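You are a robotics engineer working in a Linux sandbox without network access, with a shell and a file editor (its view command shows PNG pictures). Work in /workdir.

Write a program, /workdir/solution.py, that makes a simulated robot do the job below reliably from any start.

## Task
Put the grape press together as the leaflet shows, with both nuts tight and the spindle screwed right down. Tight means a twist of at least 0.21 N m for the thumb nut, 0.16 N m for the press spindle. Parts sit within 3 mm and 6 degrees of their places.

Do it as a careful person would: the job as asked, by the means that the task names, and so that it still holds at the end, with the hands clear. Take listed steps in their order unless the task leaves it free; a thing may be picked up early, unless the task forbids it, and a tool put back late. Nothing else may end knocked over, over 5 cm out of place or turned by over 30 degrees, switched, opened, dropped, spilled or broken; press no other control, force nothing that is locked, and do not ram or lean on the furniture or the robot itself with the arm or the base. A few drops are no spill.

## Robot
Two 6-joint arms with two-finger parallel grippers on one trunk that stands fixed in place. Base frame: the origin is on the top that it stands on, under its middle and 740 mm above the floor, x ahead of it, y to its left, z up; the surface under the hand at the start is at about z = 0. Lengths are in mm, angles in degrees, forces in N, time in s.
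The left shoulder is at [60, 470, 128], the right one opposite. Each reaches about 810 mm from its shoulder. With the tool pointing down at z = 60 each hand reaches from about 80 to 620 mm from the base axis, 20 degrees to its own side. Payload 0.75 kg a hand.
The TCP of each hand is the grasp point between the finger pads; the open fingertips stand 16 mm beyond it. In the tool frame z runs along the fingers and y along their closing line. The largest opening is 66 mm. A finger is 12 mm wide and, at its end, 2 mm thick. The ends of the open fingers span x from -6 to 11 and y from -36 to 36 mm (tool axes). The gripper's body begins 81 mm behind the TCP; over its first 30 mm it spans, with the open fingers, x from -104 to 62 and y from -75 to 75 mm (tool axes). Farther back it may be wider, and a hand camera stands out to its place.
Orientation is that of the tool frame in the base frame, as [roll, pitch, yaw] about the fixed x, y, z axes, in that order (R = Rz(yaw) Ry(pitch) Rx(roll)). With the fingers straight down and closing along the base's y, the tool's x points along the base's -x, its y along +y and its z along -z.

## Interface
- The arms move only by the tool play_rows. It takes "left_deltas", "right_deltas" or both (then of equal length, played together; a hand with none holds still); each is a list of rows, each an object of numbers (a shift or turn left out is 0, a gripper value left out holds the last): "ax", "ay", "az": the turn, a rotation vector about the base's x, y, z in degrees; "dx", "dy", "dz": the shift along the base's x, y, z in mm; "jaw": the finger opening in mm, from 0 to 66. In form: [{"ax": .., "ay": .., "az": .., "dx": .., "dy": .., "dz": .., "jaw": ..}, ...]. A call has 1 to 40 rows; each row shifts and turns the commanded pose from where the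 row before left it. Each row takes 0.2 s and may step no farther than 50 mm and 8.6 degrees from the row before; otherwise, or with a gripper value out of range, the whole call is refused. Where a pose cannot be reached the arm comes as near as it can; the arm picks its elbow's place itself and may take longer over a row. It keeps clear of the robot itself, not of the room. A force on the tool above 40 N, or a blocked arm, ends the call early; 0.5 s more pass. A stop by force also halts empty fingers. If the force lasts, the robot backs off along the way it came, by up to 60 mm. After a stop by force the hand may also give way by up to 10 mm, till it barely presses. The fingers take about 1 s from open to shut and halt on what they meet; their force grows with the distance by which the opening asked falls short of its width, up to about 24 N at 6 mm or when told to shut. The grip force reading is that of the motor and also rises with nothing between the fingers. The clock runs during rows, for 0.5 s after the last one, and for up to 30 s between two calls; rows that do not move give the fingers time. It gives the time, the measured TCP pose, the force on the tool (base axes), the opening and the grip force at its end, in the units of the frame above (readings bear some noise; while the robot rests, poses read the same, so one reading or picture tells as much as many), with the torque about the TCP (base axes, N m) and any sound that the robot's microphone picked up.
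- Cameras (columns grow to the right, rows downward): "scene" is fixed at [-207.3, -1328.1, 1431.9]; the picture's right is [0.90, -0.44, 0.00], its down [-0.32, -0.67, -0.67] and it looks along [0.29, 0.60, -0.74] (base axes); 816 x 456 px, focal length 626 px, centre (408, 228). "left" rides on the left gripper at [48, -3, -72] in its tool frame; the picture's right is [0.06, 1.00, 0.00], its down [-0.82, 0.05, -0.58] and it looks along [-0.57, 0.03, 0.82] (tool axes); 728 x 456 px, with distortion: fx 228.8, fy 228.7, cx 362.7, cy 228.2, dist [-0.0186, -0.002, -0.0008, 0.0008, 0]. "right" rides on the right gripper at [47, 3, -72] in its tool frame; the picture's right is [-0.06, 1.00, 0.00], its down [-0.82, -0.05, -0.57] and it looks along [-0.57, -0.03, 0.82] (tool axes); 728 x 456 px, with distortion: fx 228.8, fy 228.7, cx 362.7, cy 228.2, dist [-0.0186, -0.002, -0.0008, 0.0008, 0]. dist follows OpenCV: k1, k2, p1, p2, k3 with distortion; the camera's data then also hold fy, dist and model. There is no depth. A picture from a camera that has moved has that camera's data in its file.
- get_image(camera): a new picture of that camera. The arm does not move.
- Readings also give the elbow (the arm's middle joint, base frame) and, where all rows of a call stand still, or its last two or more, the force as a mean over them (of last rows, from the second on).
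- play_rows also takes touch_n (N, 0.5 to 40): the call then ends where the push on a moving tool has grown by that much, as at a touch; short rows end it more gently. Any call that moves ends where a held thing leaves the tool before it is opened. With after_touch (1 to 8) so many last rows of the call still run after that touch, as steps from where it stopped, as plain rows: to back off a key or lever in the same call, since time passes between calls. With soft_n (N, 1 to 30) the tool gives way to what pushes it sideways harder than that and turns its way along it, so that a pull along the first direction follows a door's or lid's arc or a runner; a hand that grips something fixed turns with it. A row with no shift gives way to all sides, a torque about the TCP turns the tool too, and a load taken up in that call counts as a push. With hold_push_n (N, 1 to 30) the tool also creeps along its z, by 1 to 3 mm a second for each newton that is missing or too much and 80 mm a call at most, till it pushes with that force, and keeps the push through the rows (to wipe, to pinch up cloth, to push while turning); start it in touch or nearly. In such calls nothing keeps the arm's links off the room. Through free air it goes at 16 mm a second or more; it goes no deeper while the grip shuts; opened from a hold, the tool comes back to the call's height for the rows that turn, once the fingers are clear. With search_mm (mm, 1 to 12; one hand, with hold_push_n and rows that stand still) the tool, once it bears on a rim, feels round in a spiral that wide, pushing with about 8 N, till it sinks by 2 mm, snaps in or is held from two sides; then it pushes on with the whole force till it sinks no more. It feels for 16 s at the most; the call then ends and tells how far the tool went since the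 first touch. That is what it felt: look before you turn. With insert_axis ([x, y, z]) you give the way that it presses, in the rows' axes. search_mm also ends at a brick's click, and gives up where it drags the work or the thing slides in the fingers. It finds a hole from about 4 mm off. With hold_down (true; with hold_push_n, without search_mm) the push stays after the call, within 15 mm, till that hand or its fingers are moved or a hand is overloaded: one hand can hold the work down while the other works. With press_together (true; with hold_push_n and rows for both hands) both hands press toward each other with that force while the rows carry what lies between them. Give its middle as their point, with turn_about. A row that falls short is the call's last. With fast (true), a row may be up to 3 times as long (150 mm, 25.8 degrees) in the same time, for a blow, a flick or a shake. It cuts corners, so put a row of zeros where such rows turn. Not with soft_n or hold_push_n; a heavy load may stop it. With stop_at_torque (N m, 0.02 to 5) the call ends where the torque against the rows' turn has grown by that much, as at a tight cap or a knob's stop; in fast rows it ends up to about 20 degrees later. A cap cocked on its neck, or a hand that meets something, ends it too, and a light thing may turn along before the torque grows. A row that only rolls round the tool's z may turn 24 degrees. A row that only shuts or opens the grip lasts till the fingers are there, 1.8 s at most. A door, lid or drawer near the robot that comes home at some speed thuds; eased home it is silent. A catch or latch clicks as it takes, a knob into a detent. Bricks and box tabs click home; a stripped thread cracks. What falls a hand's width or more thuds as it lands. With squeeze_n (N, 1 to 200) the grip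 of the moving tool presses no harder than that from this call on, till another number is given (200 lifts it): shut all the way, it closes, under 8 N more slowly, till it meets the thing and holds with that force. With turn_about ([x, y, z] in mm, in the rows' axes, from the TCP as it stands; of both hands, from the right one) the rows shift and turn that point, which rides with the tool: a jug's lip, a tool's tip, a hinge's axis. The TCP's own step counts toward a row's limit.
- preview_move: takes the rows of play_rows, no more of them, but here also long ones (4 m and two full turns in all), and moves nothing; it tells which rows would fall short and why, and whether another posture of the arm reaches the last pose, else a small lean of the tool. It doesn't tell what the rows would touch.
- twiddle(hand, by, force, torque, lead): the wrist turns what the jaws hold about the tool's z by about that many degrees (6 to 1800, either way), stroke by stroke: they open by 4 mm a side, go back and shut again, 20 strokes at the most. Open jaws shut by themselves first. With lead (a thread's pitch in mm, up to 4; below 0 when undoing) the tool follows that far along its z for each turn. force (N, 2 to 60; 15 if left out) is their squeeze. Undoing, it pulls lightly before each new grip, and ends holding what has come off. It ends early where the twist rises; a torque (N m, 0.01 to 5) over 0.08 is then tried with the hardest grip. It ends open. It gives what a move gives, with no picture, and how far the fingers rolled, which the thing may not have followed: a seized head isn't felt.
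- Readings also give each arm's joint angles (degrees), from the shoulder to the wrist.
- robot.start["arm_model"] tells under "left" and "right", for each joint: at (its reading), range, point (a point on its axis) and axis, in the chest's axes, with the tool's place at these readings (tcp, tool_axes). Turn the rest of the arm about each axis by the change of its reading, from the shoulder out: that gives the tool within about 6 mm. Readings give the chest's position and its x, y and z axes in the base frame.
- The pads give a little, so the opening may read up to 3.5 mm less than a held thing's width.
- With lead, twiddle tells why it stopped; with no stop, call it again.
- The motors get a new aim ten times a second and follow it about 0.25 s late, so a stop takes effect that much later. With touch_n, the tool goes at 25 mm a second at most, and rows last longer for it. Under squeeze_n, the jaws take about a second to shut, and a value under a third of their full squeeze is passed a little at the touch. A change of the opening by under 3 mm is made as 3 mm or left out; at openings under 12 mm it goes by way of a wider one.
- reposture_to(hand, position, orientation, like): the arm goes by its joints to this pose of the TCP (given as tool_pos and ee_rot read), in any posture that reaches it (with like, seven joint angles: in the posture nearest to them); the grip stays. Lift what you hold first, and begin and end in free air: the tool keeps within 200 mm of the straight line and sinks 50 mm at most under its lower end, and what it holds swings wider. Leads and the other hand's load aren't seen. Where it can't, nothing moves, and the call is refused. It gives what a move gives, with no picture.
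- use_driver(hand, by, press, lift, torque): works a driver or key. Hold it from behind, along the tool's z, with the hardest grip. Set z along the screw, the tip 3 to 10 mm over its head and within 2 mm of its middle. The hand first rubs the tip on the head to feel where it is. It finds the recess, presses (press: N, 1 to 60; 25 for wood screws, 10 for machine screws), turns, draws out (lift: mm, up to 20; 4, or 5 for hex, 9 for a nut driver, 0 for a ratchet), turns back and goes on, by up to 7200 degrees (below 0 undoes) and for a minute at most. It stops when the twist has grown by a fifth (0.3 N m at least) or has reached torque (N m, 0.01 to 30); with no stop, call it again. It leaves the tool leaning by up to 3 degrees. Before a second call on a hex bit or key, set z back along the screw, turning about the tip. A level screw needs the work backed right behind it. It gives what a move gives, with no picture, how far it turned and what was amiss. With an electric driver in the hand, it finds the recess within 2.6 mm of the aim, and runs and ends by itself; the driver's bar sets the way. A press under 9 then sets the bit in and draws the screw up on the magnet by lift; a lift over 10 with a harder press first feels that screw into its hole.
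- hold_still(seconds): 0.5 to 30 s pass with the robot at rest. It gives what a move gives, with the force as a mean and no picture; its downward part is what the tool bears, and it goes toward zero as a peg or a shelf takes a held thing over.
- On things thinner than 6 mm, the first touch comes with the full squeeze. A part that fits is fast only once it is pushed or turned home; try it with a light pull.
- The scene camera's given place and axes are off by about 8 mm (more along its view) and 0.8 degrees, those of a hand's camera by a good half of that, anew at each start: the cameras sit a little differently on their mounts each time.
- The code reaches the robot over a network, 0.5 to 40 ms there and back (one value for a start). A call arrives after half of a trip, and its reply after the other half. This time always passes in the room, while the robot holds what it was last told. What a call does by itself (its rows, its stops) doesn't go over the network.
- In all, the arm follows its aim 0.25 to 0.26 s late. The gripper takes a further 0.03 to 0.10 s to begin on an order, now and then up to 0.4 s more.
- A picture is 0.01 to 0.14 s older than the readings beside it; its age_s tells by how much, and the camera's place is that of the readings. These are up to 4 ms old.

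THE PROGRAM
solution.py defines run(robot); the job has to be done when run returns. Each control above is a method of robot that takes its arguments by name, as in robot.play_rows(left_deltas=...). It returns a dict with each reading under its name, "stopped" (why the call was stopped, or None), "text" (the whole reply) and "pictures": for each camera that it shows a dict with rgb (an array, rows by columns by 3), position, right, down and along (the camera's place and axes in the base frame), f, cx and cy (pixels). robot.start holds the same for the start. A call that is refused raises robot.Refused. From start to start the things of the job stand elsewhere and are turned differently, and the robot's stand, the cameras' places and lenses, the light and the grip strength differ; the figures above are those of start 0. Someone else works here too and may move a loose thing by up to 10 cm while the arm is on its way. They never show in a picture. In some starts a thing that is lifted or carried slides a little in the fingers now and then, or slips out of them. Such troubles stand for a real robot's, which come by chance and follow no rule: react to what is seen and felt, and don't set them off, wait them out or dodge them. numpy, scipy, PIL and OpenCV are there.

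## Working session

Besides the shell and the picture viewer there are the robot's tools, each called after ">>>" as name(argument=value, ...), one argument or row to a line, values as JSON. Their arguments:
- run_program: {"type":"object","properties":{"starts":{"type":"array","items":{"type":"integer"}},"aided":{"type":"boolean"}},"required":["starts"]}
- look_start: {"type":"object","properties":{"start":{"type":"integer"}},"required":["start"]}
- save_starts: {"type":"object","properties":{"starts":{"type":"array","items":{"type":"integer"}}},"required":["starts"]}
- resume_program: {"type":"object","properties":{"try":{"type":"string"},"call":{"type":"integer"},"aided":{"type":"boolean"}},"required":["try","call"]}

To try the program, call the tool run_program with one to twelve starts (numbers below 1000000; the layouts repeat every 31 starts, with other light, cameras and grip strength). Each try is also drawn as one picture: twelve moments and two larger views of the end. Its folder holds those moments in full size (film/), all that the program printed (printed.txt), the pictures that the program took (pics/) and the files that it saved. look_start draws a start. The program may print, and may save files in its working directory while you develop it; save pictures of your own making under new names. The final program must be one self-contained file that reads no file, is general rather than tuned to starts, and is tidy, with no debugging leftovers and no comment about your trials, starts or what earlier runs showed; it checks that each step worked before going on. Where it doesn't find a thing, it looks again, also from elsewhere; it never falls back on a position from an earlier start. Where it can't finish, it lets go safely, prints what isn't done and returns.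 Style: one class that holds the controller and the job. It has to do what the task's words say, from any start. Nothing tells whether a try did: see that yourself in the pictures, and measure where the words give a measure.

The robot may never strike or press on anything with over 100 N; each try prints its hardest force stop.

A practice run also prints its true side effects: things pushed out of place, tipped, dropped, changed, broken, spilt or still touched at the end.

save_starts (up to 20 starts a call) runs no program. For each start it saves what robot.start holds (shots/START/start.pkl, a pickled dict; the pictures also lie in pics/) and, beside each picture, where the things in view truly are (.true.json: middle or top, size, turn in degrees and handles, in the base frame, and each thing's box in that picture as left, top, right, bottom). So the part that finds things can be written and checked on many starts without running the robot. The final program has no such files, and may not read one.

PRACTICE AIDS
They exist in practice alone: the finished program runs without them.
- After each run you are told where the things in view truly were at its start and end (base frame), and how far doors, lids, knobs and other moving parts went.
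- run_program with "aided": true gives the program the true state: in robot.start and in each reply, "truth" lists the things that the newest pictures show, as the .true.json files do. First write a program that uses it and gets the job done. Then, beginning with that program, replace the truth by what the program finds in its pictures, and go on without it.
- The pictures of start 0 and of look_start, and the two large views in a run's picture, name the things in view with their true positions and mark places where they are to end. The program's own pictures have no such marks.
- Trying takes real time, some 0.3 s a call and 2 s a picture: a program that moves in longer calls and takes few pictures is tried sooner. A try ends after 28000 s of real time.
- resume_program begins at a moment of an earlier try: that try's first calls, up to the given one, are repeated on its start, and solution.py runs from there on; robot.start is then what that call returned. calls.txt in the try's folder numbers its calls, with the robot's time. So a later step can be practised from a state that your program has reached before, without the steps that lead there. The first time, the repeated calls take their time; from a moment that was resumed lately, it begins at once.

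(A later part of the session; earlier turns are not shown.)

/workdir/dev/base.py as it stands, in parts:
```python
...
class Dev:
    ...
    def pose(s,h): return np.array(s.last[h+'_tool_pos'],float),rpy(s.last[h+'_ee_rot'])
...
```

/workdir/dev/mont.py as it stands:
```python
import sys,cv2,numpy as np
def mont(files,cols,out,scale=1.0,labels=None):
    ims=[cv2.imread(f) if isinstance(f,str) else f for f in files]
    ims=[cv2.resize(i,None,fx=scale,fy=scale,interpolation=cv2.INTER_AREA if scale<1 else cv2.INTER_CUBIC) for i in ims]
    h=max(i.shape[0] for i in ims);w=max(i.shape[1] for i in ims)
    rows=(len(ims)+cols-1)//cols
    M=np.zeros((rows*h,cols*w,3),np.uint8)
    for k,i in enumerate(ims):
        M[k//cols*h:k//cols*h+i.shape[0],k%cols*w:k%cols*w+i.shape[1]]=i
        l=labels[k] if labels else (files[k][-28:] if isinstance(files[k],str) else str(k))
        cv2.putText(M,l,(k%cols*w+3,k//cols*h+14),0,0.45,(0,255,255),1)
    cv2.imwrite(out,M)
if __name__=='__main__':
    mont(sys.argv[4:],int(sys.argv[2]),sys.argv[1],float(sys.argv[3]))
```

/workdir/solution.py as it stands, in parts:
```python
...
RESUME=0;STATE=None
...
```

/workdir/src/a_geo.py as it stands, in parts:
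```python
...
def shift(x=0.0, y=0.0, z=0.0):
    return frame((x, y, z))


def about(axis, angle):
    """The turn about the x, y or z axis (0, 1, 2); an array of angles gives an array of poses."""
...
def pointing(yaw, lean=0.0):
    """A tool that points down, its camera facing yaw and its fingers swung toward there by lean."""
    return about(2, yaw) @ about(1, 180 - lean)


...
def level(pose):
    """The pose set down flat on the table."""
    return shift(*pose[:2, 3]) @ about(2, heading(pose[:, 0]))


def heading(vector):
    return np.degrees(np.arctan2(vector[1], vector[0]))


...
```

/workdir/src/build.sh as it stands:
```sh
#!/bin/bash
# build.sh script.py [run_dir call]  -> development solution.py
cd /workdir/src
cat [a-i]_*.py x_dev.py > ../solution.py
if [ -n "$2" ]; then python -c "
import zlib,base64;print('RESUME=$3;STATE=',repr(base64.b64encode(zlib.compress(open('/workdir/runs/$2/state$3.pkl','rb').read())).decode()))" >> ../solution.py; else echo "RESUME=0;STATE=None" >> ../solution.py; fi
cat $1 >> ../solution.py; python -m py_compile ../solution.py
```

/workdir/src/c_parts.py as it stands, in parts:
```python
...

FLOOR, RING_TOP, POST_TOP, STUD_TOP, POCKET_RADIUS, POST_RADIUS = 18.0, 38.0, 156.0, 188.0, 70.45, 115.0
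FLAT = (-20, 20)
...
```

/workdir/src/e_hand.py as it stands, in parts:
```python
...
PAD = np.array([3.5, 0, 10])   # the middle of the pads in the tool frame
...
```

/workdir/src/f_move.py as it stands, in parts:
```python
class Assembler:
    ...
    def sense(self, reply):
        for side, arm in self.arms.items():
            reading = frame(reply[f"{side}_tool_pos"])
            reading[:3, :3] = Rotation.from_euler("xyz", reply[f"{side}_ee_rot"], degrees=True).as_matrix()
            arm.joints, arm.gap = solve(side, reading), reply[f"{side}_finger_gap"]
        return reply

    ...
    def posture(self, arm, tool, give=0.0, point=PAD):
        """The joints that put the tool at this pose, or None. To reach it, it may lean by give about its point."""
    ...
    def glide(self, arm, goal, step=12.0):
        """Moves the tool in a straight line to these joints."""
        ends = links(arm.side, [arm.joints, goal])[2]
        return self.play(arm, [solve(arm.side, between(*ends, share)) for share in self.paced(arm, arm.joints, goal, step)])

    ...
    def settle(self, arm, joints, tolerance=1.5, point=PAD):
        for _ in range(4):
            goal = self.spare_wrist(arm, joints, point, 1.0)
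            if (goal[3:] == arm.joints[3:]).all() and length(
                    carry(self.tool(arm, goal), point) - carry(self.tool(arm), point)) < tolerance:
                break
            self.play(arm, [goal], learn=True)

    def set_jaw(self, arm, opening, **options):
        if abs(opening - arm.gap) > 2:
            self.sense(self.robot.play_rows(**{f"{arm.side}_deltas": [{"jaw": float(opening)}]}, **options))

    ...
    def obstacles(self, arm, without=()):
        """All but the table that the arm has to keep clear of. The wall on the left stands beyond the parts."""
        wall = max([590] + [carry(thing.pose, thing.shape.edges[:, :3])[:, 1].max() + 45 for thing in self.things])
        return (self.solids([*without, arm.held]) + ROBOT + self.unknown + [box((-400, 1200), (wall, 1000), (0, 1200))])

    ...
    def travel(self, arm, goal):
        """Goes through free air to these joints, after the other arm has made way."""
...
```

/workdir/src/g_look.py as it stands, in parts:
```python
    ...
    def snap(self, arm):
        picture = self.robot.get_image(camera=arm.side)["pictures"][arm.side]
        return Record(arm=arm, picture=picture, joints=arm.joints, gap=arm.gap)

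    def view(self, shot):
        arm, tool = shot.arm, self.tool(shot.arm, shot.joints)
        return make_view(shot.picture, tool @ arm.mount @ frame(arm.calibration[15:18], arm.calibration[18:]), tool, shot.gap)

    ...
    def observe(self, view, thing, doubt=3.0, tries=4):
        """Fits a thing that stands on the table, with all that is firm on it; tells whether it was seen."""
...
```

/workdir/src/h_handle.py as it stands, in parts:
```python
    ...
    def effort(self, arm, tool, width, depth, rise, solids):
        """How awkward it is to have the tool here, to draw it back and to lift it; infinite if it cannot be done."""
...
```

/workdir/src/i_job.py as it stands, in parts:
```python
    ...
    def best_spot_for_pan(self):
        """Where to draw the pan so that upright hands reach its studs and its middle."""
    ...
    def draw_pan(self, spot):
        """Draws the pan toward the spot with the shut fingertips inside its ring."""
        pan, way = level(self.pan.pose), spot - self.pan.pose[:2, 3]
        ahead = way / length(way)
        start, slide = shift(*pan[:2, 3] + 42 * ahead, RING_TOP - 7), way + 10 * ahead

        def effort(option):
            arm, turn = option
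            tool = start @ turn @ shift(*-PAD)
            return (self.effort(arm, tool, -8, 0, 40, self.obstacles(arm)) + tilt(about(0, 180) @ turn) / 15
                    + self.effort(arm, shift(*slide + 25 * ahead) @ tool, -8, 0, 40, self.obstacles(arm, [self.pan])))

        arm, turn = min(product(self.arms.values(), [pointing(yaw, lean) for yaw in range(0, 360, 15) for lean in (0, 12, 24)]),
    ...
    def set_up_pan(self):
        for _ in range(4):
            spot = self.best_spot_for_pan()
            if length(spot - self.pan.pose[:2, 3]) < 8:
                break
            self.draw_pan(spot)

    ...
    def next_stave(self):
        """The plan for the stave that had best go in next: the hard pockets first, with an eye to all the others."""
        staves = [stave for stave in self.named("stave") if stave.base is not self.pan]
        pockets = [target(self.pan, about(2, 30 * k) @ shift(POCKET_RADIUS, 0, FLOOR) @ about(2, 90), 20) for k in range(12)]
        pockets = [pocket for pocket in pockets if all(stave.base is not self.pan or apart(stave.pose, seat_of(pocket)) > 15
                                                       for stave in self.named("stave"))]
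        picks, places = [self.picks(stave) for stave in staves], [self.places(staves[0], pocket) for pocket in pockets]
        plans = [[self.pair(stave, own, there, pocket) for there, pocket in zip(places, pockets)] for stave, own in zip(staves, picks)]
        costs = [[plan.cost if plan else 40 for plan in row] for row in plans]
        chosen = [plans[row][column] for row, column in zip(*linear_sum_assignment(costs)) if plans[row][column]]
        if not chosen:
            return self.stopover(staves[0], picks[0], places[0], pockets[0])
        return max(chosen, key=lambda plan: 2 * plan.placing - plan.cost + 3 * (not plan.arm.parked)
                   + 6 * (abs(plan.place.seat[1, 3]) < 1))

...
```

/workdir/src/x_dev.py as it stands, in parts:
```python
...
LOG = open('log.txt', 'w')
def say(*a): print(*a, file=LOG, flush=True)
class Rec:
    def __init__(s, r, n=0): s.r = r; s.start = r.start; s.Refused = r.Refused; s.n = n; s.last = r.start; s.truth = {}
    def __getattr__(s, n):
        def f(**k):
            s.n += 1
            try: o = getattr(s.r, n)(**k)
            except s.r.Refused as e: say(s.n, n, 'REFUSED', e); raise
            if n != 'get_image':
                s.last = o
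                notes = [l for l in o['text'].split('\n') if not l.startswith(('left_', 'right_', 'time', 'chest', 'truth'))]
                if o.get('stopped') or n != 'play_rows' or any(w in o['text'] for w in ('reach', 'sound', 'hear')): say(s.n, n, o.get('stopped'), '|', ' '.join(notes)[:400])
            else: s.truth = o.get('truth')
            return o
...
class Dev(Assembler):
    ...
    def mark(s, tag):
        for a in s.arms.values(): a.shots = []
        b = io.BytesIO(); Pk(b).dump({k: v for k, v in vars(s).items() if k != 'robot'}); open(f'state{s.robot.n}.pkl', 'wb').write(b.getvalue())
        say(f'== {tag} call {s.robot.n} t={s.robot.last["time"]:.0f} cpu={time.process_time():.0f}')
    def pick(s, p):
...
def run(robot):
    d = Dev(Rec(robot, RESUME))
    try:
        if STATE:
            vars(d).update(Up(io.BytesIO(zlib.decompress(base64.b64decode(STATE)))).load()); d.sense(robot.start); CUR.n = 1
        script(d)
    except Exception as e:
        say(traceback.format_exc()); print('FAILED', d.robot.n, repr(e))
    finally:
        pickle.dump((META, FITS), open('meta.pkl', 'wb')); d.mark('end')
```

```bash
cd /workdir/runs/012_start0; cut -c1-230 log.txt
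```

```text
1 reposture_to None | 
3 reposture_to None | 
pan [ 385.  -117.4    0. ] 175
leaflet [ 598.2 -132.6    2.3] 2
rack [ 333.1 -366.    -0.5] -78
stave [ 296.8 -326.9    5.5] -78
stave [ 349.5 -315.2    5.5] -78
stave [ 306.7 -371.8    5.5] -78
stave [ 359.4 -360.1    5.5] -78
stave [ 316.6 -416.7    5.6] -78
stave [ 369.4 -405.1    5.6] -78
pressing plate [ 429.7 -635.     0.3] -6
drain board [ 480.9 -386.    -0.4] -5
block [ 286.4 -516.7    4. ] 0
spindle [ 257.4 -573.7    9.1] 150
rack [244.2 131.2   1.6] -55
stave [195.6 153.1   7.5] -55
stave [239.6 184.3   7.7] -55
stave [222.1 115.6   7.5] -55
stave [266.2 146.8   7.6] -55
stave [248.7  78.    7.4] -55
stave [292.8 109.2   7.6] -55
hoop [463.3 127.5  -1.8] -3
beam [523.1 300.1   1.9] -15
thumb nut [209.  285.8  -5.7] 21
thumb nut [107.5 285.4  -5.5] -12
left [-1.2 -0.4 -0.   2.5 -2.1  1.8 -0.   0.   0.  -0.  -0.   0.  -0.1 -0.2 -0.7  0.9 -0.3  1.  -0.4  0.5  0.2]
right [-0.1  0.3 -0.3  0.  -0.7  0.1  0.   0.   0.  -0.  -0.  -0.   0.1  0.2  0.7  8.3  3.5 -0.4 -0.3 -0.2  0.2]
== stock call 80 t=189 cpu=74
spot [295. -95.]
86 play_rows stopped in row 17 (right hand): the force on the tool passed its limit at 40 N (the readings are from after the stop); the commanded pose is now the measured one | right joints allow a turn about the tool's z of: [150
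92 reposture_to None | stops so far: 1, the hardest at 40 N
    fit 94 PAN 0.74/0.82 d [ 1.4  1.   0.4  0.  -0.1  3.9] at [ 356.5 -117.9    0.4]
    fit 94 PAN 0.43/0.86 d [ 1.3  1.1  0.4 -0.2 -0.2  0.9] at [ 356.5 -117.8    0.4]
    fit 94 PAN 0.73/0.82 d [ 1.5  0.8  0.3  0.1  0.2 -3.7] at [ 356.6 -117.9    0.3]
    fit 94 PAN 0.41/0.90 d [ 1.1  1.2  0.3 -1.1 -0.1  0.8] at [ 356.5 -117.8    0.3]
    fit 94 PAN 0.45/0.82 d [ 1.7  0.7  0.3  0.2  0.3 -0.3] at [ 356.5 -118.     0.3]
    fit 94 PAN 0.34/0.81 d [ 1.4 -2.5 -0.5 -0.3  0.1  0.2] at [ 359.3 -123.3   -0.5]
102 play_rows stopped in row 11 (right hand): the force on the tool passed its limit at 40 N (the readings are from after the stop); the commanded pose is now the measured one | right joints allow a turn about the tool's z of: [17
108 reposture_to None | stops so far: 2, the hardest at 40 N
    fit 110 PAN 0.74/0.85 d [-0.2  1.5  0.4  0.1 -0.1 -0.5] at [ 349.2 -112.5    0.4]
    fit 110 PAN 0.51/0.87 d [-0.4  1.5  0.1 -0.2 -0.1  2.4] at [ 349.2 -112.5    0.1]
    fit 110 PAN 0.50/0.83 d [ 0.   1.6  0.2  0.2  0.  -0.7] at [ 349.1 -112.6    0.2]
    fit 110 PAN 0.44/0.90 d [-0.6  1.4  0.5 -0.1  0.2  0.2] at [ 349.2 -112.5    0.5]
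    fit 110 PAN 0.48/0.85 d [ 0.2  1.6  0.4  0.3  0.1 -0.5] at [ 349.2 -112.6    0.4]
    fit 110 PAN 0.35/0.80 d [-0.7 -1.5  0.4 -0.   0.1 -0.5] at [ 355.2 -123.4    0.4]
113 play_rows stopped in row 5 (right hand): the force on the tool passed its limit at 40 N (the readings are from after the stop); the commanded pose is now the measured one | right joints allow a turn about the tool's z of: [180
114 play_rows stopped in row 1 (right hand): the force on the tool passed its limit at 46 N (the readings are from after the stop); the commanded pose is now the measured one | right joints allow a turn about the tool's z of: [180
116 play_rows stopped in row 1 (right hand): the force on the tool passed its limit at 42 N (the readings are from after the stop); the commanded pose is now the measured one | right joints allow a turn about the tool's z of: [180
117 play_rows stopped in row 1 (right hand): the force on the tool passed its limit at 40 N (the readings are from after the stop); the commanded pose is now the measured one | right joints allow a turn about the tool's z of: [180
119 play_rows stopped in row 8 (right hand): the force on the tool passed its limit at 40 N (the readings are from after the stop); the commanded pose is now the measured one | right joints allow a turn about the tool's z of: [170
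125 reposture_to None | stops so far: 7, the hardest at 46 N
    fit 127 PAN 0.70/0.81 d [ 0.5 -0.9  0.6 -1.   0.3 -3.2] at [ 345.5 -107.1    0.6]
    fit 127 PAN 0.70/0.85 d [ 0.8 -0.3  0.6  0.8 -0.1  3.5] at [ 345.3 -107.6    0.6]
    fit 127 PAN 0.47/0.73 d [ 0.6 -0.7  0.5 -0.4  0.7 -0.2] at [ 345.4 -107.4    0.5]
    fit 127 PAN 0.40/0.92 d [ 0.8 -0.5  0.9 -0.3 -0.4  0.4] at [ 345.3 -107.3    0.9]
    fit 127 PAN 0.48/0.70 d [ 0.5 -0.7  0.6 -0.2  0.2  1.1] at [ 345.4 -107.4    0.6]
    fit 127 PAN 0.30/0.78 d [ 1.4  2.3 -0.2  1.2  0.3  0.1] at [321.7 -99.8  -0.2]
130 play_rows stopped in row 5 (right hand): the force on the tool passed its limit at 40 N (the readings are from after the stop); the commanded pose is now the measured one | right joints allow a turn about the tool's z of: [180
143 reposture_to None | stops so far: 8, the hardest at 46 N
    fit 145 PAN 0.57/0.84 d [-1.   0.   0.1 -0.3  0.1 -1.1] at [ 323.  -102.1    0.1]
    fit 145 PAN 0.67/0.85 d [-0.9  0.   0.5  0.3 -0.2  3.3] at [ 322.9 -102.2    0.5]
    fit 145 PAN 0.45/0.81 d [-1.   0.2  0.3 -0.3  0.1  0.4] at [ 323.  -102.1    0.3]
    fit 145 PAN 0.39/0.88 d [-0.9 -0.   0.4 -0.3  0.4  1.2] at [ 322.8 -102.3    0.4]
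    fit 145 PAN 0.43/0.81 d [-0.8  0.3  0.4 -1.   0.5  0.5] at [ 322.9 -102.2    0.4]
    fit 145 PAN 0.30/0.82 d [-8.  -0.5 -1.7 -0.1  0.4 -0.3] at [ 335.1 -111.4   -1.7]
pan [ 322.9 -102.2    0.5] 170.51989758019013
== pan call 145 t=298 cpu=91
145 pick drain board right at [ 480.9 -386.    -0.4] w 17 tilt 2 cost 0.1 to [ 323.  -102.2   18.5]
    fit 147 group 0.75/0.90 d [-0.5  0.1 -0.5  1.6  0.4  0.4] at [ 480.4 -385.9   -0.5]
157   gap 16.9
    fit 159 DRAIN 0.79/0.44 d [-1.2 -0.7  1.1 -0.7  0.7  0. ] at [ 323.1 -101.6   54.3]
    fit 159 group 0.71/0.19 d [ 0.9  0.5  1.3  0.1 -0.4 -0. ] at [ 321.9 -102.5    1.3]
    fit 161 DRAIN 0.74/0.44 d [-1.2 -0.7  0.9 -1.2  0.5 -0. ] at [ 323.8 -103.8   43.6]
    fit 161 group 0.76/0.21 d [ 0.1  0.4  0.7 -0.1 -0.4 -0. ] at [ 321.8 -102.9    0.7]
163   line_up 2 calls; miss [-0.5  0.1 -0.2] ang [ 0.5 -0.9  0.1] bias [-0.1 -1.6 -0.5  0.  -0.3  0.1]
164   height 13.8 of 20 off [-0.8 -0.3] F [2.7, 1.6, 2.2] gap 16.7
165   height 6.2 of 20 off [0.2 2. ] F [2.3, 0.2, 18.7] gap 16.7
166   height 6.2 of 20 off [0.5 2.1] F [-7.8, -11.6, 21.1] gap 16.7
    fit 171 group 0.84/0.49 d [-0.7 -0.   1.1 -0.2 -0.1  0.4] at [ 322.5 -103.     1.1]
    fit 171 DRAIN 0.86/0.87 d [ 0.9 -0.4  6.6 -1.9  1.6  0. ] at [ 323.5 -102.8   25.7]
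== drain call 171 t=333 cpu=93
171 pick stave right at [ 316.6 -416.7    5.6] w 28 tilt 10 cost 3.4 to [252.9 -91.9  19.2]
    fit 173 group 0.84/0.91 d [-0.1 -1.6 -0.2 -0.1 -0.1 -0. ] at [ 331.5 -366.2   -0.2]
    fit 173 STAVE 0.82/0.82 d [ 0.4  0.5 -0.2  0.3 -0.3  0.1] at [ 315.6 -417.2    5.7]
183   gap 27.1
    fit 185 STAVE 0.83/0.70 d [-0.1 -0.9  0.5 -0.6  0.1 -0. ] at [254.4 -91.5  54.3]
    fit 185 group 0.74/0.36 d [-0.1 -1.3  1.5 -0.2 -0.1  0. ] at [ 322.8 -101.7    1.5]
    fit 187 STAVE 0.78/0.70 d [-0.1 -1.   0.9 -0.5  0.  -0.1] at [254.5 -90.   45.3]
    fit 187 group 0.75/0.36 d [ 0.   0.1  0.5 -0.3 -0.3 -0. ] at [ 322.8 -101.8    0.5]
190   line_up 3 calls; miss [0.  0.1 0.1] ang [ 0.9 -0.5 -0.9] bias [ 0.1 -1.1 -0.4  0.   0.   0.1]
191   height 12.1 of 20 off [-1.9 -0.5] F [1.9, 1.7, 4.0] gap 27.1
192   height 5.3 of 20 off [0.1 2.1] F [4.9, 2.8, 19.4] gap 27.1
193   height 3.1 of 20 off [3.5 5.8] F [-7.2, -15.5, 13.7] gap 27.9
    fit 198 group 0.60/0.42 d [-0.4 -0.4  0.8 -0.7 -0.  -0.4] at [ 323.2 -101.4    0.8]
    fit 198 STAVE 0.82/0.85 d [-0.6 -0.5  7.5  0.5  0.2  0.3] at [254.  -90.7  26.3]
== stave call 198 t=371 cpu=95
198 pick stave right at [ 367.8 -405.3    5.8] w 28 tilt 10 cost 3.1 to [ 392.6 -113.3   18.8]
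    fit 200 group 0.84/0.57 d [ 0.4  1.  -0.  -0.2 -0.1  0.5] at [ 332.6 -366.4   -0. ]
    fit 200 STAVE 0.87/0.82 d [ 0.4  0.4 -0.7  0.2 -0.3 -0.1] at [ 369.7 -405.5    5.3]
208   gap 26.8
    fit 210 STAVE 0.88/0.70 d [-0.5 -1.   0.9 -0.4  0.3 -0.1] at [ 391.7 -113.1   54.4]
    fit 210 group 0.76/0.35 d [ 1.2  2.   0.8  0.4 -0.1  0.5] at [ 321.6 -103.2    0.8]
    fit 212 STAVE 0.87/0.70 d [-0.5 -1.   1.  -0.4  0.4 -0.2] at [ 390.2 -112.6   44.5]
    fit 212 group 0.77/0.36 d [ 0.4  0.   0.6 -0.1 -0.1  0.2] at [ 321.3 -103.2    0.6]
214   line_up 2 calls; miss [ 0.2 -0.1  0.1] ang [ 0.2 -0.9  0.4] bias [-0.1 -1.4 -0.3  0.  -0.2  0.1]
215   height 21.8 of 20 off [1.9 0.7] F [-3.0, -1.9, 10.0] gap 26.8
216   height 21.8 of 20 off [2.8 0.7] F [-4.1, -3.6, 14.8] gap 27.1
    fit 218 STAVE 0.88/0.70 d [-0.2 -1.9  1.1 -1.1  0.2 -0.2] at [ 392.  -113.7   43. ]
    fit 218 group 0.77/0.35 d [-0.4 -0.3  1.2 -0.1 -0.1 -0.1] at [ 321.7 -103.     1.2]
218   line_up 0 calls; miss [ 0.3 -0.3 -0.1] ang [ 0.1 -0.1  0.5] bias [-0.1 -1.4 -0.3  0.  -0.2  0.1]
219   height 13.5 of 20 off [-0.9 -0.4] F [-1.8, 0.0, 2.0] gap 27.1
220   height 5.4 of 20 off [1.1 0.4] F [4.5, 7.4, 7.3] gap 27.1
221   height 4.4 of 20 off [7.1 1.6] F [-7.2, -9.8, 10.2] gap 27.1
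    fit 226 group 0.53/0.37 d [-0.8  0.3  0.4 -0.3  0.  -0.1] at [ 322.4 -103.4    0.4]
    fit 226 STAVE 0.77/0.85 d [-0.6 -0.4  7.7  0.2 -0.3 -0.3] at [ 391.7 -114.    26.1]
== stave call 226 t=413 cpu=98
== end call 226 t=413 cpu=98
```

View /workdir/runs/012_start0/film.png

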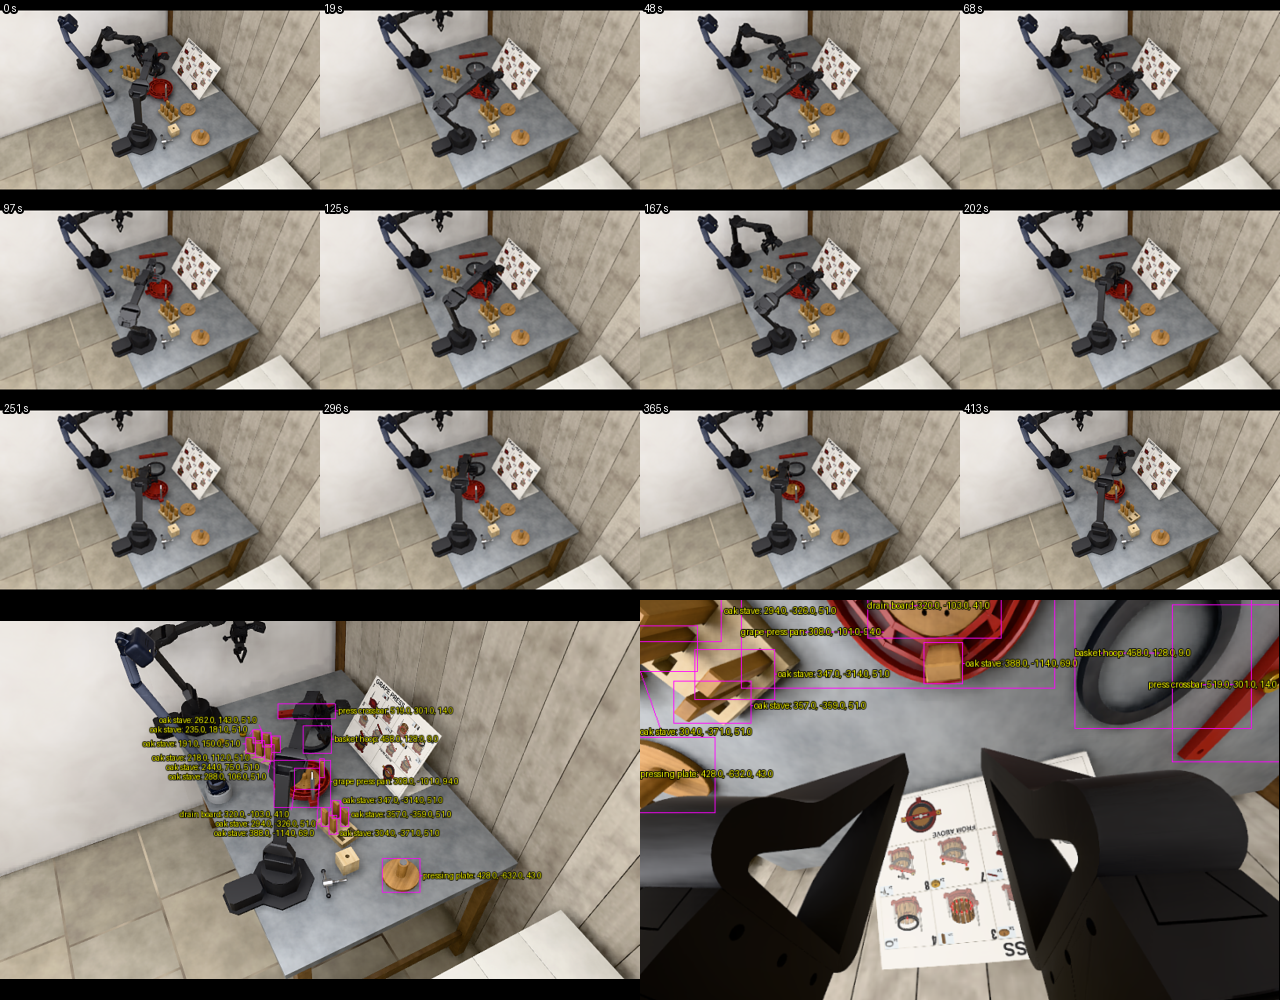

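```bash
cd /workdir/runs/012_start0; sed -n 78,146p calls.txt | cut -c1-260; cat printed.txt | head; ls pics | head
```

```text
78 186.1 s get_image
79 188.9 s play_rows
80 189.0 s get_image
81 191.1 s play_rows
82 193.6 s play_rows
83 199.3 s play_rows
84 200.8 s play_rows
85 201.6 s play_rows
86 205.4 s play_rows
87 206.1 s play_rows
88 207.1 s play_rows
89 208.8 s play_rows
90 210.7 s play_rows
91 212.7 s play_rows
92 213.4 s reposture_to
93 215.1 s play_rows
94 215.1 s get_image
95 220.9 s play_rows
96 223.0 s play_rows
97 224.6 s play_rows
98 225.3 s play_rows
99 226.0 s play_rows
100 226.7 s play_rows
101 227.4 s play_rows
102 230.1 s play_rows
103 230.8 s play_rows
104 231.7 s play_rows
105 233.5 s play_rows
106 235.6 s play_rows
107 237.6 s play_rows
108 238.3 s reposture_to
109 240.2 s play_rows
110 240.3 s get_image
111 245.9 s play_rows
112 248.2 s play_rows
113 249.6 s play_rows
114 250.7 s play_rows
115 251.5 s play_rows
116 252.2 s play_rows
117 253.4 s play_rows
118 255.9 s play_rows
119 257.9 s play_rows
120 258.7 s play_rows
121 259.7 s play_rows
122 261.2 s play_rows
123 263.4 s play_rows
124 265.3 s play_rows
125 266.1 s reposture_to
126 268.0 s play_rows
127 268.0 s get_image
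128 273.4 s play_rows
129 275.5 s play_rows
130 276.9 s play_rows
131 277.6 s play_rows
132 278.3 s play_rows
133 279.1 s play_rows
134 279.8 s play_rows
135 282.5 s play_rows
136 285.6 s play_rows
137 288.6 s play_rows
138 289.5 s play_rows
139 290.4 s play_rows
140 292.2 s play_rows
141 294.1 s play_rows
142 296.0 s play_rows
143 296.8 s reposture_to
144 298.5 s play_rows
145 298.5 s get_image
146 306.3 s play_rows
000_left.json
000_left.png
000_right.json
000_right.png
000_scene.json
000_scene.png
009_left.json
009_left.png
012_left.json
012_left.png
```

```bash
cd /workdir; cat dev/lib.py; ls dev tmp | head -120
```

```text
import sys,pickle,glob,time
src=''.join(open(f).read() for f in sorted(glob.glob('/workdir/src/[a-d]_*.py')))
exec(compile(src,'src','exec'))
from mont import mont
np.set_printoptions(linewidth=200,suppress=True,precision=2)
def reading(r,h):
    T=frame(r[h+'_tool_pos']);T[:3,:3]=Rotation.from_euler('xyz',r[h+'_ee_rot'],degrees=True).as_matrix();return T
def campose(p):
    T=frame(p['position']);T[:3,:3]=Rotation.from_matrix(np.c_[p['right'],p['down'],p['along']]).as_matrix();return T
def shots(f):
    L=pickle.load(open(f,'rb'));S=[];last=None
    for e in L:
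        n,k,r=e[:3]
        if n=='get_image':
            h=k['camera']
            if h=='scene' or last is None: S.append(None);continue
            p=r['pictures'][h];T=reading(last,h)
            S.append(Record(side=h,pic=p,q=solve(h,T),gap=last[h+'_finger_gap'],mount=inverse(T)@campose(p),truth=r.get('truth',[])))
        elif 'left_tool_pos' in r: last=r
    return S
def view(s,cal,mount=None):
    T=true_links(s.side,s.q,cal)[2]
    return make_view(s.pic,T@(s.mount if mount is None else mount)@frame(cal[15:18],cal[18:]),T,s.gap)
def draw(v,items,sc=1,col=(0,255,0)):
    im=cv2.resize(np.clip(v.image[...,::-1],0,255).astype(np.uint8),None,fx=sc,fy=sc,interpolation=cv2.INTER_CUBIC)
    c,_=cv2.findContours(v.free.astype(np.uint8),cv2.RETR_LIST,cv2.CHAIN_APPROX_SIMPLE);cv2.drawContours(im,[(x*sc).astype(int) for x in c],-1,(255,128,0))
    for sh,T in items:
        E=visible_edges(sh,carry(inverse(T),v.eye))
        for u in project(v,carry(T,E[:,:3])): cv2.circle(im,tuple(int(x) for x in (u*sc+(sc-1)/2)*16),10,col,-1,cv2.LINE_AA,4)
    return im
def ground(v,u,z):
    p=cv2.undistortPoints(np.array([[u]],float),np.array([[v.focal[0],0,v.centre[0]],[0,v.focal[1],v.centre[1]],[0,0,1]]),np.array(v.lens,float))[0,0]
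    d=v.pose[:3,:3]@[*p,1];return v.eye+d*(z-v.eye[2])/d[2]
dev:
a6.py
base.py
cal.py
cal0.pkl
cal9.pkl
det.py
dims.py
f_pan.py
geo.py
k1.pkl
k1.py
k2.py
k3.pkl
k3.py
k4.py
k5.pkl
k5.py
k6.py
lib.py
m_pan.py
mont.py
pan.pkl
reach.py
t.py
t2.py

tmp:
a.png
a1.png
a9.png
b.png
c.png
cal.txt
d.png
o1
o2
```

```bash
cd /workdir/src; python - <<'E'
import re
s=open('x_dev.py').read()
s=s.replace("def say(*a): print(*a, file=LOG, flush=True)","def say(*a): print(*a, file=LOG, flush=True)\nTRACE = open('trace.txt', 'w')")
s=s.replace("""                s.last = o
""","""                s.last = o; h = k.get('hand') or ('left' if 'left_deltas' in k else 'right'); rows = k.get(h + '_deltas', [])
                print(s.n, n[:5], h[0], len(rows), 'd', np.array([sum(r.get(a, 0) for r in rows) for a in ('dx', 'dy', 'dz', 'ax', 'ay', 'az')]), 'p', np.array(o[h + '_tool_pos']), 'q', np.delete(o[h + '_joint angles'], 2), 'F', o[h + '_force'], 'T', o[h + '_ft_torque'], 'g', o[h + '_finger_gap'], o[h + '_finger_force'], 'STOP' * bool(o.get('stopped')), file=TRACE, flush=True)
""")
s=s.replace("say(s.n, n, o.get('stopped'), '|', ' '.join(notes)[:400])","say(s.n, n, (o.get('stopped') or '')[:90], '|', ' '.join(x for x in notes if 'joints allow' not in x)[:300])")
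open('x_dev.py','w').write(s)
s=open('c_parts.py').read()
s=s.replace("= 18.0, 38.0, 156.0","= 24.0, 38.0, 156.0")
open('c_parts.py','w').write(s)
s=open('i_job.py').read()
s=s.replace("RING_TOP - 7), way","RING_TOP - 2.5), way").replace("@ about(2, 90), 20) for k","@ about(2, 90), RING_TOP - FLOOR) for k")
open('i_job.py','w').write(s)
E
cat > s1.py <<'E'
def script(d):
    say('spot', d.best_spot_for_pan()); d.set_up_pan(); say('pan', d.pan.pose[:3,3], heading(d.pan.pose[:,0])); d.mark('pan')
E
./build.sh s1.py 012_start0 80
```

```text
(no output)
```

>>> resume_program(
  try="012_start0",
  call=80,
  aided=true,
)

```text
start 0: the program crashed; ended at 189 s after 0 calls; force stops 0; side effects: none; picture: runs/013_start0/film.png
truly, at the start (base frame, mm): grape press pan middle [370.0, -117.0, 94.0], turned -95.0 degrees; drain board middle [478.0, -384.0, 17.0], turned 18.0 degrees; oak stave middle [191.0, 150.0, 51.0], turned -55.0 degrees; oak stave middle [218.0, 112.0, 51.0], turned -55.0 degrees; oak stave middle [244.0, 75.0, 51.0], turned -55.0 degrees; oak stave middle [235.0, 181.0, 51.0], turned -55.0 degrees; oak stave middle [262.0, 143.0, 51.0], turned -55.0 degrees; oak stave middle [288.0, 106.0, 51.0], turned -55.0 degrees; oak stave middle [293.0, -326.0, 51.0], turned -78.0 degrees; oak stave middle [303.0, -370.0, 51.0], turned -78.0 degrees; oak stave middle [313.0, -415.0, 51.0], turned -78.0 degrees; oak stave middle [346.0, -314.0, 51.0], turned -78.0 degrees; oak stave middle [356.0, -359.0, 51.0], turned -78.0 degrees; oak stave middle [366.0, -404.0, 51.0], turned -78.0 degrees; basket hoop middle [458.0, 128.0, 9.0], turned -90.0 degrees; pressing plate middle [428.0, -632.0, 43.0], turned 34.0 degrees
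truly, at the end (base frame, mm): grape press pan middle [370.0, -117.0, 94.0], turned -95.0 degrees; drain board middle [478.0, -384.0, 17.0], turned 18.0 degrees; oak stave middle [191.0, 150.0, 51.0], turned -55.0 degrees; oak stave middle [218.0, 112.0, 51.0], turned -55.0 degrees; oak stave middle [244.0, 75.0, 51.0], turned -55.0 degrees; oak stave middle [235.0, 181.0, 51.0], turned -55.0 degrees; oak stave middle [262.0, 143.0, 51.0], turned -55.0 degrees; oak stave middle [288.0, 106.0, 51.0], turned -55.0 degrees; oak stave middle [293.0, -326.0, 51.0], turned -78.0 degrees; oak stave middle [303.0, -370.0, 51.0], turned -78.0 degrees; oak stave middle [313.0, -415.0, 51.0], turned -78.0 degrees; oak stave middle [346.0, -314.0, 51.0], turned -78.0 degrees; oak stave middle [356.0, -359.0, 51.0], turned -78.0 degrees; oak stave middle [366.0, -404.0, 51.0], turned -78.0 degrees; basket hoop middle [458.0, 128.0, 9.0], turned -90.0 degrees; pressing plate middle [428.0, -632.0, 43.0], turned 34.0 degrees
Traceback (most recent call last):
  File "solution.py", line 1470, in run
    d = Dev(Rec(robot, RESUME))
  File "solution.py", line 686, in __init__
    picture = robot.start["pictures"][arm.side]
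              ~~~~~~~~~~~~~~~~~~~~~~~^^^^^^^^^^
KeyError: 'right'
```

```bash
cd /workdir/src; python - <<'E'
s=open('x_dev.py').read()
s=s.replace("    d = Dev(Rec(robot, RESUME))\n","    d = Dev.__new__(Dev) if STATE else Dev(Rec(robot, RESUME))\n")
s=s.replace(".load()); d.sense(robot.start); CUR.n = 1",".load()); d.robot = Rec(robot, RESUME); CUR.n = 1\n            if 'left_tool_pos' in robot.start: d.sense(robot.start)")
s=s.replace('s.robot.last["time"]:.0f','s.robot.last.get("time", 0):.0f')
open('x_dev.py','w').write(s)
E
./build.sh s1.py 012_start0 80
```

```text
(no output)
```

>>> resume_program(
  try="012_start0",
  call=80,
)

```text
start 0: the program ran to its end; ended at 308 s after 70 calls; force stops 3, the hardest at 44 N; side effects: none; picture: runs/014_start0/film.png
truly, at the start (base frame, mm): grape press pan middle [370.0, -117.0, 94.0], turned -95.0 degrees; drain board middle [478.0, -384.0, 17.0], turned 18.0 degrees; oak stave middle [191.0, 150.0, 51.0], turned -55.0 degrees; oak stave middle [218.0, 112.0, 51.0], turned -55.0 degrees; oak stave middle [244.0, 75.0, 51.0], turned -55.0 degrees; oak stave middle [235.0, 181.0, 51.0], turned -55.0 degrees; oak stave middle [262.0, 143.0, 51.0], turned -55.0 degrees; oak stave middle [288.0, 106.0, 51.0], turned -55.0 degrees; oak stave middle [293.0, -326.0, 51.0], turned -78.0 degrees; oak stave middle [303.0, -370.0, 51.0], turned -78.0 degrees; oak stave middle [313.0, -415.0, 51.0], turned -78.0 degrees; oak stave middle [346.0, -314.0, 51.0], turned -78.0 degrees; oak stave middle [356.0, -359.0, 51.0], turned -78.0 degrees; oak stave middle [366.0, -404.0, 51.0], turned -78.0 degrees; basket hoop middle [458.0, 128.0, 9.0], turned -90.0 degrees; pressing plate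 middle [428.0, -632.0, 43.0], turned 34.0 degrees
truly, at the end (base frame, mm): grape press pan middle [303.0, -98.0, 94.0], turned -100.0 degrees; drain board middle [478.0, -384.0, 17.0], turned 18.0 degrees; oak stave middle [191.0, 150.0, 51.0], turned -55.0 degrees; oak stave middle [218.0, 112.0, 51.0], turned -55.0 degrees; oak stave middle [244.0, 75.0, 51.0], turned -55.0 degrees; oak stave middle [235.0, 181.0, 51.0], turned -55.0 degrees; oak stave middle [262.0, 143.0, 51.0], turned -55.0 degrees; oak stave middle [288.0, 106.0, 51.0], turned -55.0 degrees; oak stave middle [293.0, -326.0, 51.0], turned -78.0 degrees; oak stave middle [303.0, -370.0, 51.0], turned -78.0 degrees; oak stave middle [313.0, -415.0, 51.0], turned -78.0 degrees; oak stave middle [346.0, -314.0, 51.0], turned -78.0 degrees; oak stave middle [356.0, -359.0, 51.0], turned -78.0 degrees; oak stave middle [366.0, -404.0, 51.0], turned -78.0 degrees; basket hoop middle [458.0, 128.0, 9.0], turned -90.0 degrees; pressing plate middle [428.0, -632.0, 43.0], turned 34.0 degrees
```

```bash
cd /workdir/runs/014_start0; cut -c1-230 trace.txt | sed 's/  */ /g' | head -32; grep -v "fit " log.txt | cut -c1-200
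```

```text
81 play_ r 1 d [0 0 0 0 0 0] p [ 289.6 -419.1 295.2] q [ 12.5 -20.8 98.2 -0.1 104.6 -3. ] F [-0.3, -0.4, -0.8] T [-0.01, 0.03, -0.02] g 0.0 19.2 
82 play_ l 10 d [143.2 157.9 120.9 -7.1 -11.4 16.1] p [282.7 417.5 297.6] q [ 11.3 -21.2 98.2 2.3 106. -0.8] F [1.2, -1.3, -5.0] T [-0.13, 0.02, -0.01] g 66.0 0.2 
83 play_ r 25 d [ 53.9 306.8 -221.6 -8.1 -5.5 29.4] p [ 342.9 -110.8 72.4] q [51.8 25.6 84.1 -0.1 72.8 6.7] F [-2.3, -2.0, 1.3] T [0.18, -0.2, 0.05] g 0.0 18.8 
84 play_ r 5 d [ -2.5 2.7 -39.3 0.4 -0.3 0.5] p [ 342.3 -110.7 41.5] q [52. 27.4 87.4 -0.3 66.9 6.9] F [0.4, -0.4, 18.5] T [-0.29, 0.25, -0.05] g 0.0 19.0 
85 play_ r 1 d [ 6.2 8. 20.4 2.4 -1.9 -0. ] p [ 343.3 -108.8 41.6] q [52. 27.4 87.4 -0.3 66.4 6.8] F [-2.3, -3.8, -1.4] T [-0.23, 0.15, 0.04] g 0.0 19.2 
86 play_ r 1 d [ 0.3 0.4 3.4 0.3 -0.3 0. ] p [ 344.9 -106.3 44. ] q [52. 27.3 86.9 -0.3 66.4 6.9] F [0.0, -2.5, -1.2] T [-0.09, -0.01, 0.02] g 0.0 18.9 
87 play_ r 1 d [-1.3 -7. -3.2 -0.7 0.5 -0.4] p [ 343.7 -109.3 41.6] q [51.8 27.3 87.5 -0.1 66.4 6.6] F [6.1, 7.6, -0.3] T [-0.09, 0.08, -0.01] g 0.0 18.7 
88 play_ r 1 d [ 0.9 7.9 8.4 1.2 -0.9 0.5] p [ 344.2 -106. 44.4] q [52. 27.3 86.9 0. 66.4 6.8] F [-1.1, -2.3, -4.4] T [0.01, -0.07, 0.01] g 0.0 19.2 
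89 play_ r 17 d [-101.7 19.8 -4.6 -0.3 0.7 -0.2] p [ 304.4 -108.9 50.5] q [57.2 21.3 95.5 -3.3 62.1 19.1] F [36.3, -1.7, 0.5] T [-0.02, -0.04, 0.07] g 0.0 18.4 
90 play_ r 17 d [-30.5 5.4 -0.2 -0.5 0.6 -0.1] p [ 287.1 -106.9 53.7] q [59.7 19.9 97.3 -4.2 61.9 22.7] F [-0.8, -1.0, -0.7] T [0.12, -0.11, -0.01] g 0.0 19.2 STOP
91 play_ r 1 d [ 1.3 2. 9.2 1.1 -0.7 -0. ] p [ 288.1 -107.1 53.9] q [59.6 19.8 97.3 -4.3 61.9 22.6] F [2.2, 4.7, -1.8] T [-0.02, 0.06, -0.04] g 0.0 18.5 
92 play_ r 2 d [14.1 -2.8 -8.6 -0.2 4.6 6.3] p [ 302.1 -108.3 57.6] q [56.1 20.9 94.8 0.2 63.8 11.2] F [-4.8, -7.8, -0.8] T [0.19, -0.22, 0.02] g 0.0 18.9 
93 play_ r 5 d [-2.3 3. 50.7 1.8 -1.2 0.5] p [ 300.8 -106.9 93.5] q [56.3 18.1 91.6 0.5 69.3 10.8] F [-0.7, -0.9, -5.8] T [0.23, -0.1, -0.02] g 0.0 19.3 
94 play_ r 7 d [-2.2 -5.2 90.2 -0.4 -0.1 -0.4] p [ 301.5 -108.3 182.2] q [56.2 14.9 79. 0.2 85.9 11.3] F [-0.4, -0.1, -5.4] T [0.29, -0.09, 0.0] g 0.0 19.1 
95 play_ r 1 d [0 0 0 0 0 0] p [ 301.3 -107.8 182.3] q [56.2 14.9 79. 0.3 85.8 11.3] F [2.0, 3.8, 3.3] T [-0.23, 0.11, 0.02] g 66.0 0.1 
96 repos r 0 d [0 0 0 0 0 0] p [ 301.3 -107.9 182.3] q [56.2 14.9 79. 0.3 85.8 11.3] F [2.2, 4.1, 1.3] T [-0.17, 0.03, -0.02] g 66.0 0.1 
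97 play_ r 5 d [44. -6.8 78.9 -1.9 0.6 6.9] p [ 343.6 -113.2 264. ] q [ 51.5 22.7 51.5 -0.1 106.8 -0.2] F [-9.1, -9.1, -8.4] T [0.2, -0.13, 0.02] g 66.0 0.0 
99 play_ r 1 d [0 0 0 0 0 0] p [ 344.7 -113.7 264.5] q [ 51.5 23. 50.8 -0.3 107.4 -0.2] F [-1.0, -0.9, 1.7] T [-0.18, 0.07, -0.03] g 0.0 18.7 
100 play_ r 8 d [ -48.1 15.6 -170.2 1.7 -0.7 8.9] p [ 299.9 -100.4 91.7] q [57. 19.5 89.8 0. 70.3 -2.8] F [6.8, 8.5, 5.1] T [0.14, 0.05, -0.16] g 0.0 19.1 
101 play_ r 6 d [ -0.8 -1.5 -54.7 -1.8 1.1 -0.1] p [304. -88.4 82. ] q [57.1 19.4 92.2 0.7 63.2 -3.4] F [-0.2, -1.5, 29.6] T [2.46, -1.11, 0.06] g 0.0 18.6 
102 play_ r 1 d [ 3.4 -5.8 0. -0.2 0.1 -0.8] p [304.6 -87.6 81.2] q [57.1 19.4 92.3 0.8 62.7 -3.6] F [1.7, 6.6, 35.0] T [2.86, -1.47, 0.12] g 0.0 19.1 
103 play_ r 1 d [-0.2 -4.3 -8.5 -1.3 0.9 -0.3] p [305.2 -88.3 82.8] q [56.9 19.2 92.4 0.9 62.6 -3.9] F [0.8, 1.6, 2.3] T [-0.2, 0.09, 0.03] g 0.0 0.1 STOP
104 play_ r 2 d [ -9.7 -20. -45.6 -7.6 3.5 0.7] p [306.3 -88.7 83.2] q [57.1 19.1 92.4 0.2 62.7 -3.5] F [3.8, 4.5, 32.8] T [1.97, -0.65, -0.12] g 0.0 0.0 
105 play_ r 1 d [-0.5 -9. -8.1 -1.7 1.1 -0.6] p [306.5 -88.7 83.1] q [57.1 19.1 92.4 0.2 62.6 -3.5] F [1.4, 2.8, 1.6] T [-0.18, 0.11, -0.01] g 0.0 0.1 STOP
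106 play_ r 13 d [-64. -5.5 -53.6 -8.1 4. -0.3] p [266.2 -92.1 57.2] q [62.5 19.7 96.7 -2.6 62.4 4.1] F [16.3, 3.2, 28.5] T [-0.43, 0.13, 0.08] g 0.0 0.0 
107 play_ r 9 d [-21.8 6.3 -0.3 -0.2 0.3 -0.1] p [265.6 -94.8 57.5] q [62.9 19.4 97.3 -3.9 62.3 6.5] F [24.4, -10.5, 18.8] T [0.21, -0.31, 0.12] g 0.0 0.0 
108 play_ r 10 d [-5.6 7.8 4.1 0.8 -0.3 -0.2] p [265.5 -93.5 57.5] q [63.3 19.6 97. -4.6 62.5 7.9] F [25.9, -14.0, 18.0] T [-0.34, -0.53, 0.32] g 0.0 0.0 
109 play_ r 2 d [ 48. -23.4 16.5 -0.5 -4.5 -2.5] p [266.5 -97.4 57.1] q [63.2 19.5 97.1 -5.2 63.1 7.9] F [4.4, 6.7, 8.4] T [0.27, -0.06, 0.05] g 0.0 0.1 
110 play_ r 2 d [ 12.9 -7.6 -12.2 -0.1 5.3 2.5] p [269.4 -99.4 56.8] q [60.2 20. 96.4 0.8 64.1 -1. ] F [-9.5, -1.5, 16.1] T [0.32, -0.11, 0.0] g 0.0 0.1 
111 play_ r 5 d [ 2.8 2.1 49.9 1.6 -1.5 0.2] p [ 276.3 -110.2 76.2] q [59. 19. 93.8 -0.1 70.2 -1.3] F [0.2, -1.4, -5.4] T [0.27, -0.13, -0.04] g 0.0 0.0 
112 play_ r 8 d [-3.4 0.5 89.6 -0.3 0.1 -0. ] p [ 276.9 -107. 164.1] q [59.4 15.4 81.9 -0.4 86. -0.8] F [-0.5, -1.0, -4.7] T [0.27, -0.17, -0.03] g 0.0 0.2 
113 play_ r 1 d [0 0 0 0 0 0] p [ 276.9 -106.9 164.4] q [59.4 15.3 81.9 -0.4 86.1 -0.8] F [-1.5, -2.3, -3.3] T [0.24, -0.19, 0.01] g 66.0 0.1 
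spot [295. -95.]
90 play_rows stopped in row 17 (right hand): the arm was blocked (hand on something outside); the comma | stops so far: 1 stopped in row 17 (right hand): the arm was blocked (hand on something outside
96 reposture_to  | stops so far: 1
103 play_rows stopped in row 1 (right hand): the force on the tool passed its limit at 41 N (the reading | stops so far: 2, the hardest at 41 N stopped in row 1 (right hand): the force on the tool pas
105 play_rows stopped in row 1 (right hand): the force on the tool passed its limit at 44 N (the reading | stops so far: 3, the hardest at 44 N stopped in row 1 (right hand): the force on the tool pas
114 reposture_to  | stops so far: 3, the hardest at 44 N
121 play_rows stopped in row 1 (right hand): the force on the tool passed its limit at 40 N (the reading | stops so far: 4, the hardest at 44 N stopped in row 1 (right hand): the force on the tool pas
125 play_rows stopped in row 13 (right hand): the arm was blocked (hand on something outside); the comma | stops so far: 5, the hardest at 44 N stopped in row 13 (right hand): the arm was blocked (han
131 reposture_to  | stops so far: 5, the hardest at 44 N
pan [317.5 -98.9   0.4] 169.98751351499536
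== pan call 150 t=308 cpu=17
== end call 150 t=308 cpu=17
```

```bash
cd /workdir/runs/014_start0; ls film; grep "fit " log.txt | awk '$4+0>0.6' | cut -c1-200; python - <<'E'
import sys; sys.path.insert(0,'/workdir/dev')
import cv2,glob,numpy as np
fs=sorted(glob.glob('film/*'));ims=[cv2.imread(f) for f in fs]
print([(f,i.shape) for f,i in zip(fs,ims)])
E
```

```text
00_189s.png
01_199s.png
02_211s.png
03_211s.png
04_226s.png
05_239s.png
06_257s.png
07_271s.png
08_287s.png
09_287s.png
10_302s.png
11_308s.png
    fit 98 PAN 0.72/0.82 d [ 1.   0.9  0.4  0.3 -0.1  2.7] at [ 338.9 -114.8    0.4]
    fit 98 PAN 0.71/0.82 d [-0.5 -4.3  0.4  0.2 -0.2  2.6] at [ 338.9 -114.7    0.4]
    fit 116 PAN 0.73/0.86 d [ 0.9  0.5  0.7  0.5 -0.2 -0.2] at [ 339.  -114.4    0.7]
    fit 133 PAN 0.71/0.85 d [ 1.  -0.8  0.5 -0.2 -0.   1.2] at [ 327.2 -101.     0.5]
    fit 150 PAN 0.68/0.89 d [ 1.5  0.2  0.4 -0.6  0.1 -0.7] at [317.5 -98.9   0.4]
    fit 150 PAN 0.66/0.88 d [ 0.4 -4.1  0.3 -1.   0.4 -0.4] at [317.6 -98.8   0.3]
[('film/00_189s.png', (400, 640, 3)), ('film/01_199s.png', (400, 640, 3)), ('film/02_211s.png', (400, 640, 3)), ('film/03_211s.png', (400, 640, 3)), ('film/04_226s.png', (400, 640, 3)), ('film/05_239s.png', (400, 640, 3)), ('film/06_257s.png', (400, 640, 3)), ('film/07_271s.png', (400, 640, 3)), ('film/08_287s.png', (400, 640, 3)), ('film/09_287s.png', (400, 640, 3)), ('film/10_302s.png', (400, 640, 3)), ('film/11_308s.png', (400, 640, 3))]
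```

View /workdir/runs/014_start0/v98.png

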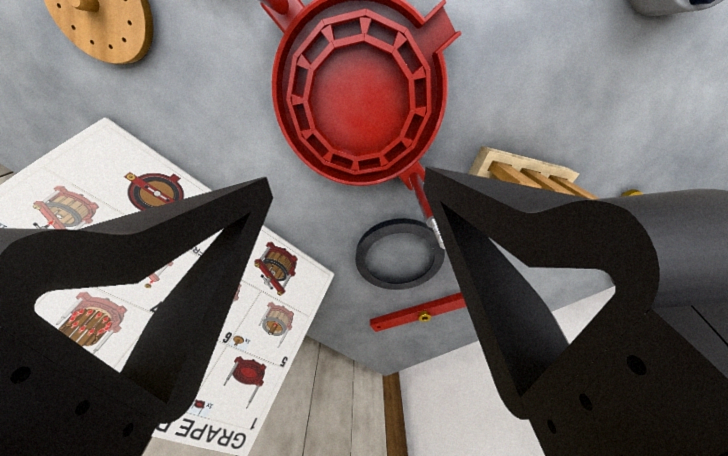

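```bash
cd /workdir/src
cat > s1.py <<'E'
def script(d):
    d.pan.pose = d.pan.pose @ about(2, 90); arm = d.arms['right']; pan = level(d.pan.pose)
    say('pan', heading(pan[:,0]))
    # pinch the ring at the side that faces -x
    def tool_at(pan, k, yaw, lean, r=70): return pan @ about(2, 30*k) @ shift(r, 0, RING_TOP-3) @ pointing(yaw, lean) @ shift(*-PAD)
    opts = [(d.effort(arm, tool_at(pan, 9, y, l), 24-8+8, 0, 40, [s for s in d.obstacles(arm) if s[1][2] > 20 or s[1][0] < 50]), y, l) for y in (90, -90) for l in (0, 10, -10)]
    say(opts); _, y, l = min(opts); T = tool_at(pan, 9, y, l); say(T[:3,3])
    d.set_jaw(arm, 34)
    d.travel(arm, d.posture(arm, shift(z=25) @ T)); d.settle(arm, d.posture(arm, shift(z=25) @ T), 1.0)
    v = d.view(d.snap(arm)); d.observe(v, d.pan); pan = level(d.pan.pose); T = shift(z=d.pan.pose[2,3]) @ tool_at(pan, 9, y, l)
    d.glide(arm, d.posture(arm, shift(z=12) @ T)); d.settle(arm, d.posture(arm, shift(z=12) @ T), 1.0)
    d.glide(arm, d.posture(arm, T), 4); d.set_jaw(arm, 0); d.snap(arm); d.mark('pinched')
    for k in range(10):
        d.robot.play_rows(right_deltas=[dict(dz=4.0)]*1)
    d.sense(d.robot.hold_still(seconds=0.5)); d.snap(arm)
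    d.robot.play_rows(right_deltas=[dict(dz=-10.0)]*2)
    for k in range(10):
        d.robot.play_rows(right_deltas=[dict(dx=-5.0)]*2)
    d.sense(d.robot.hold_still(seconds=0.5)); d.snap(arm)
E
./build.sh s1.py 012_start0 80
```

```text
(no output)
```

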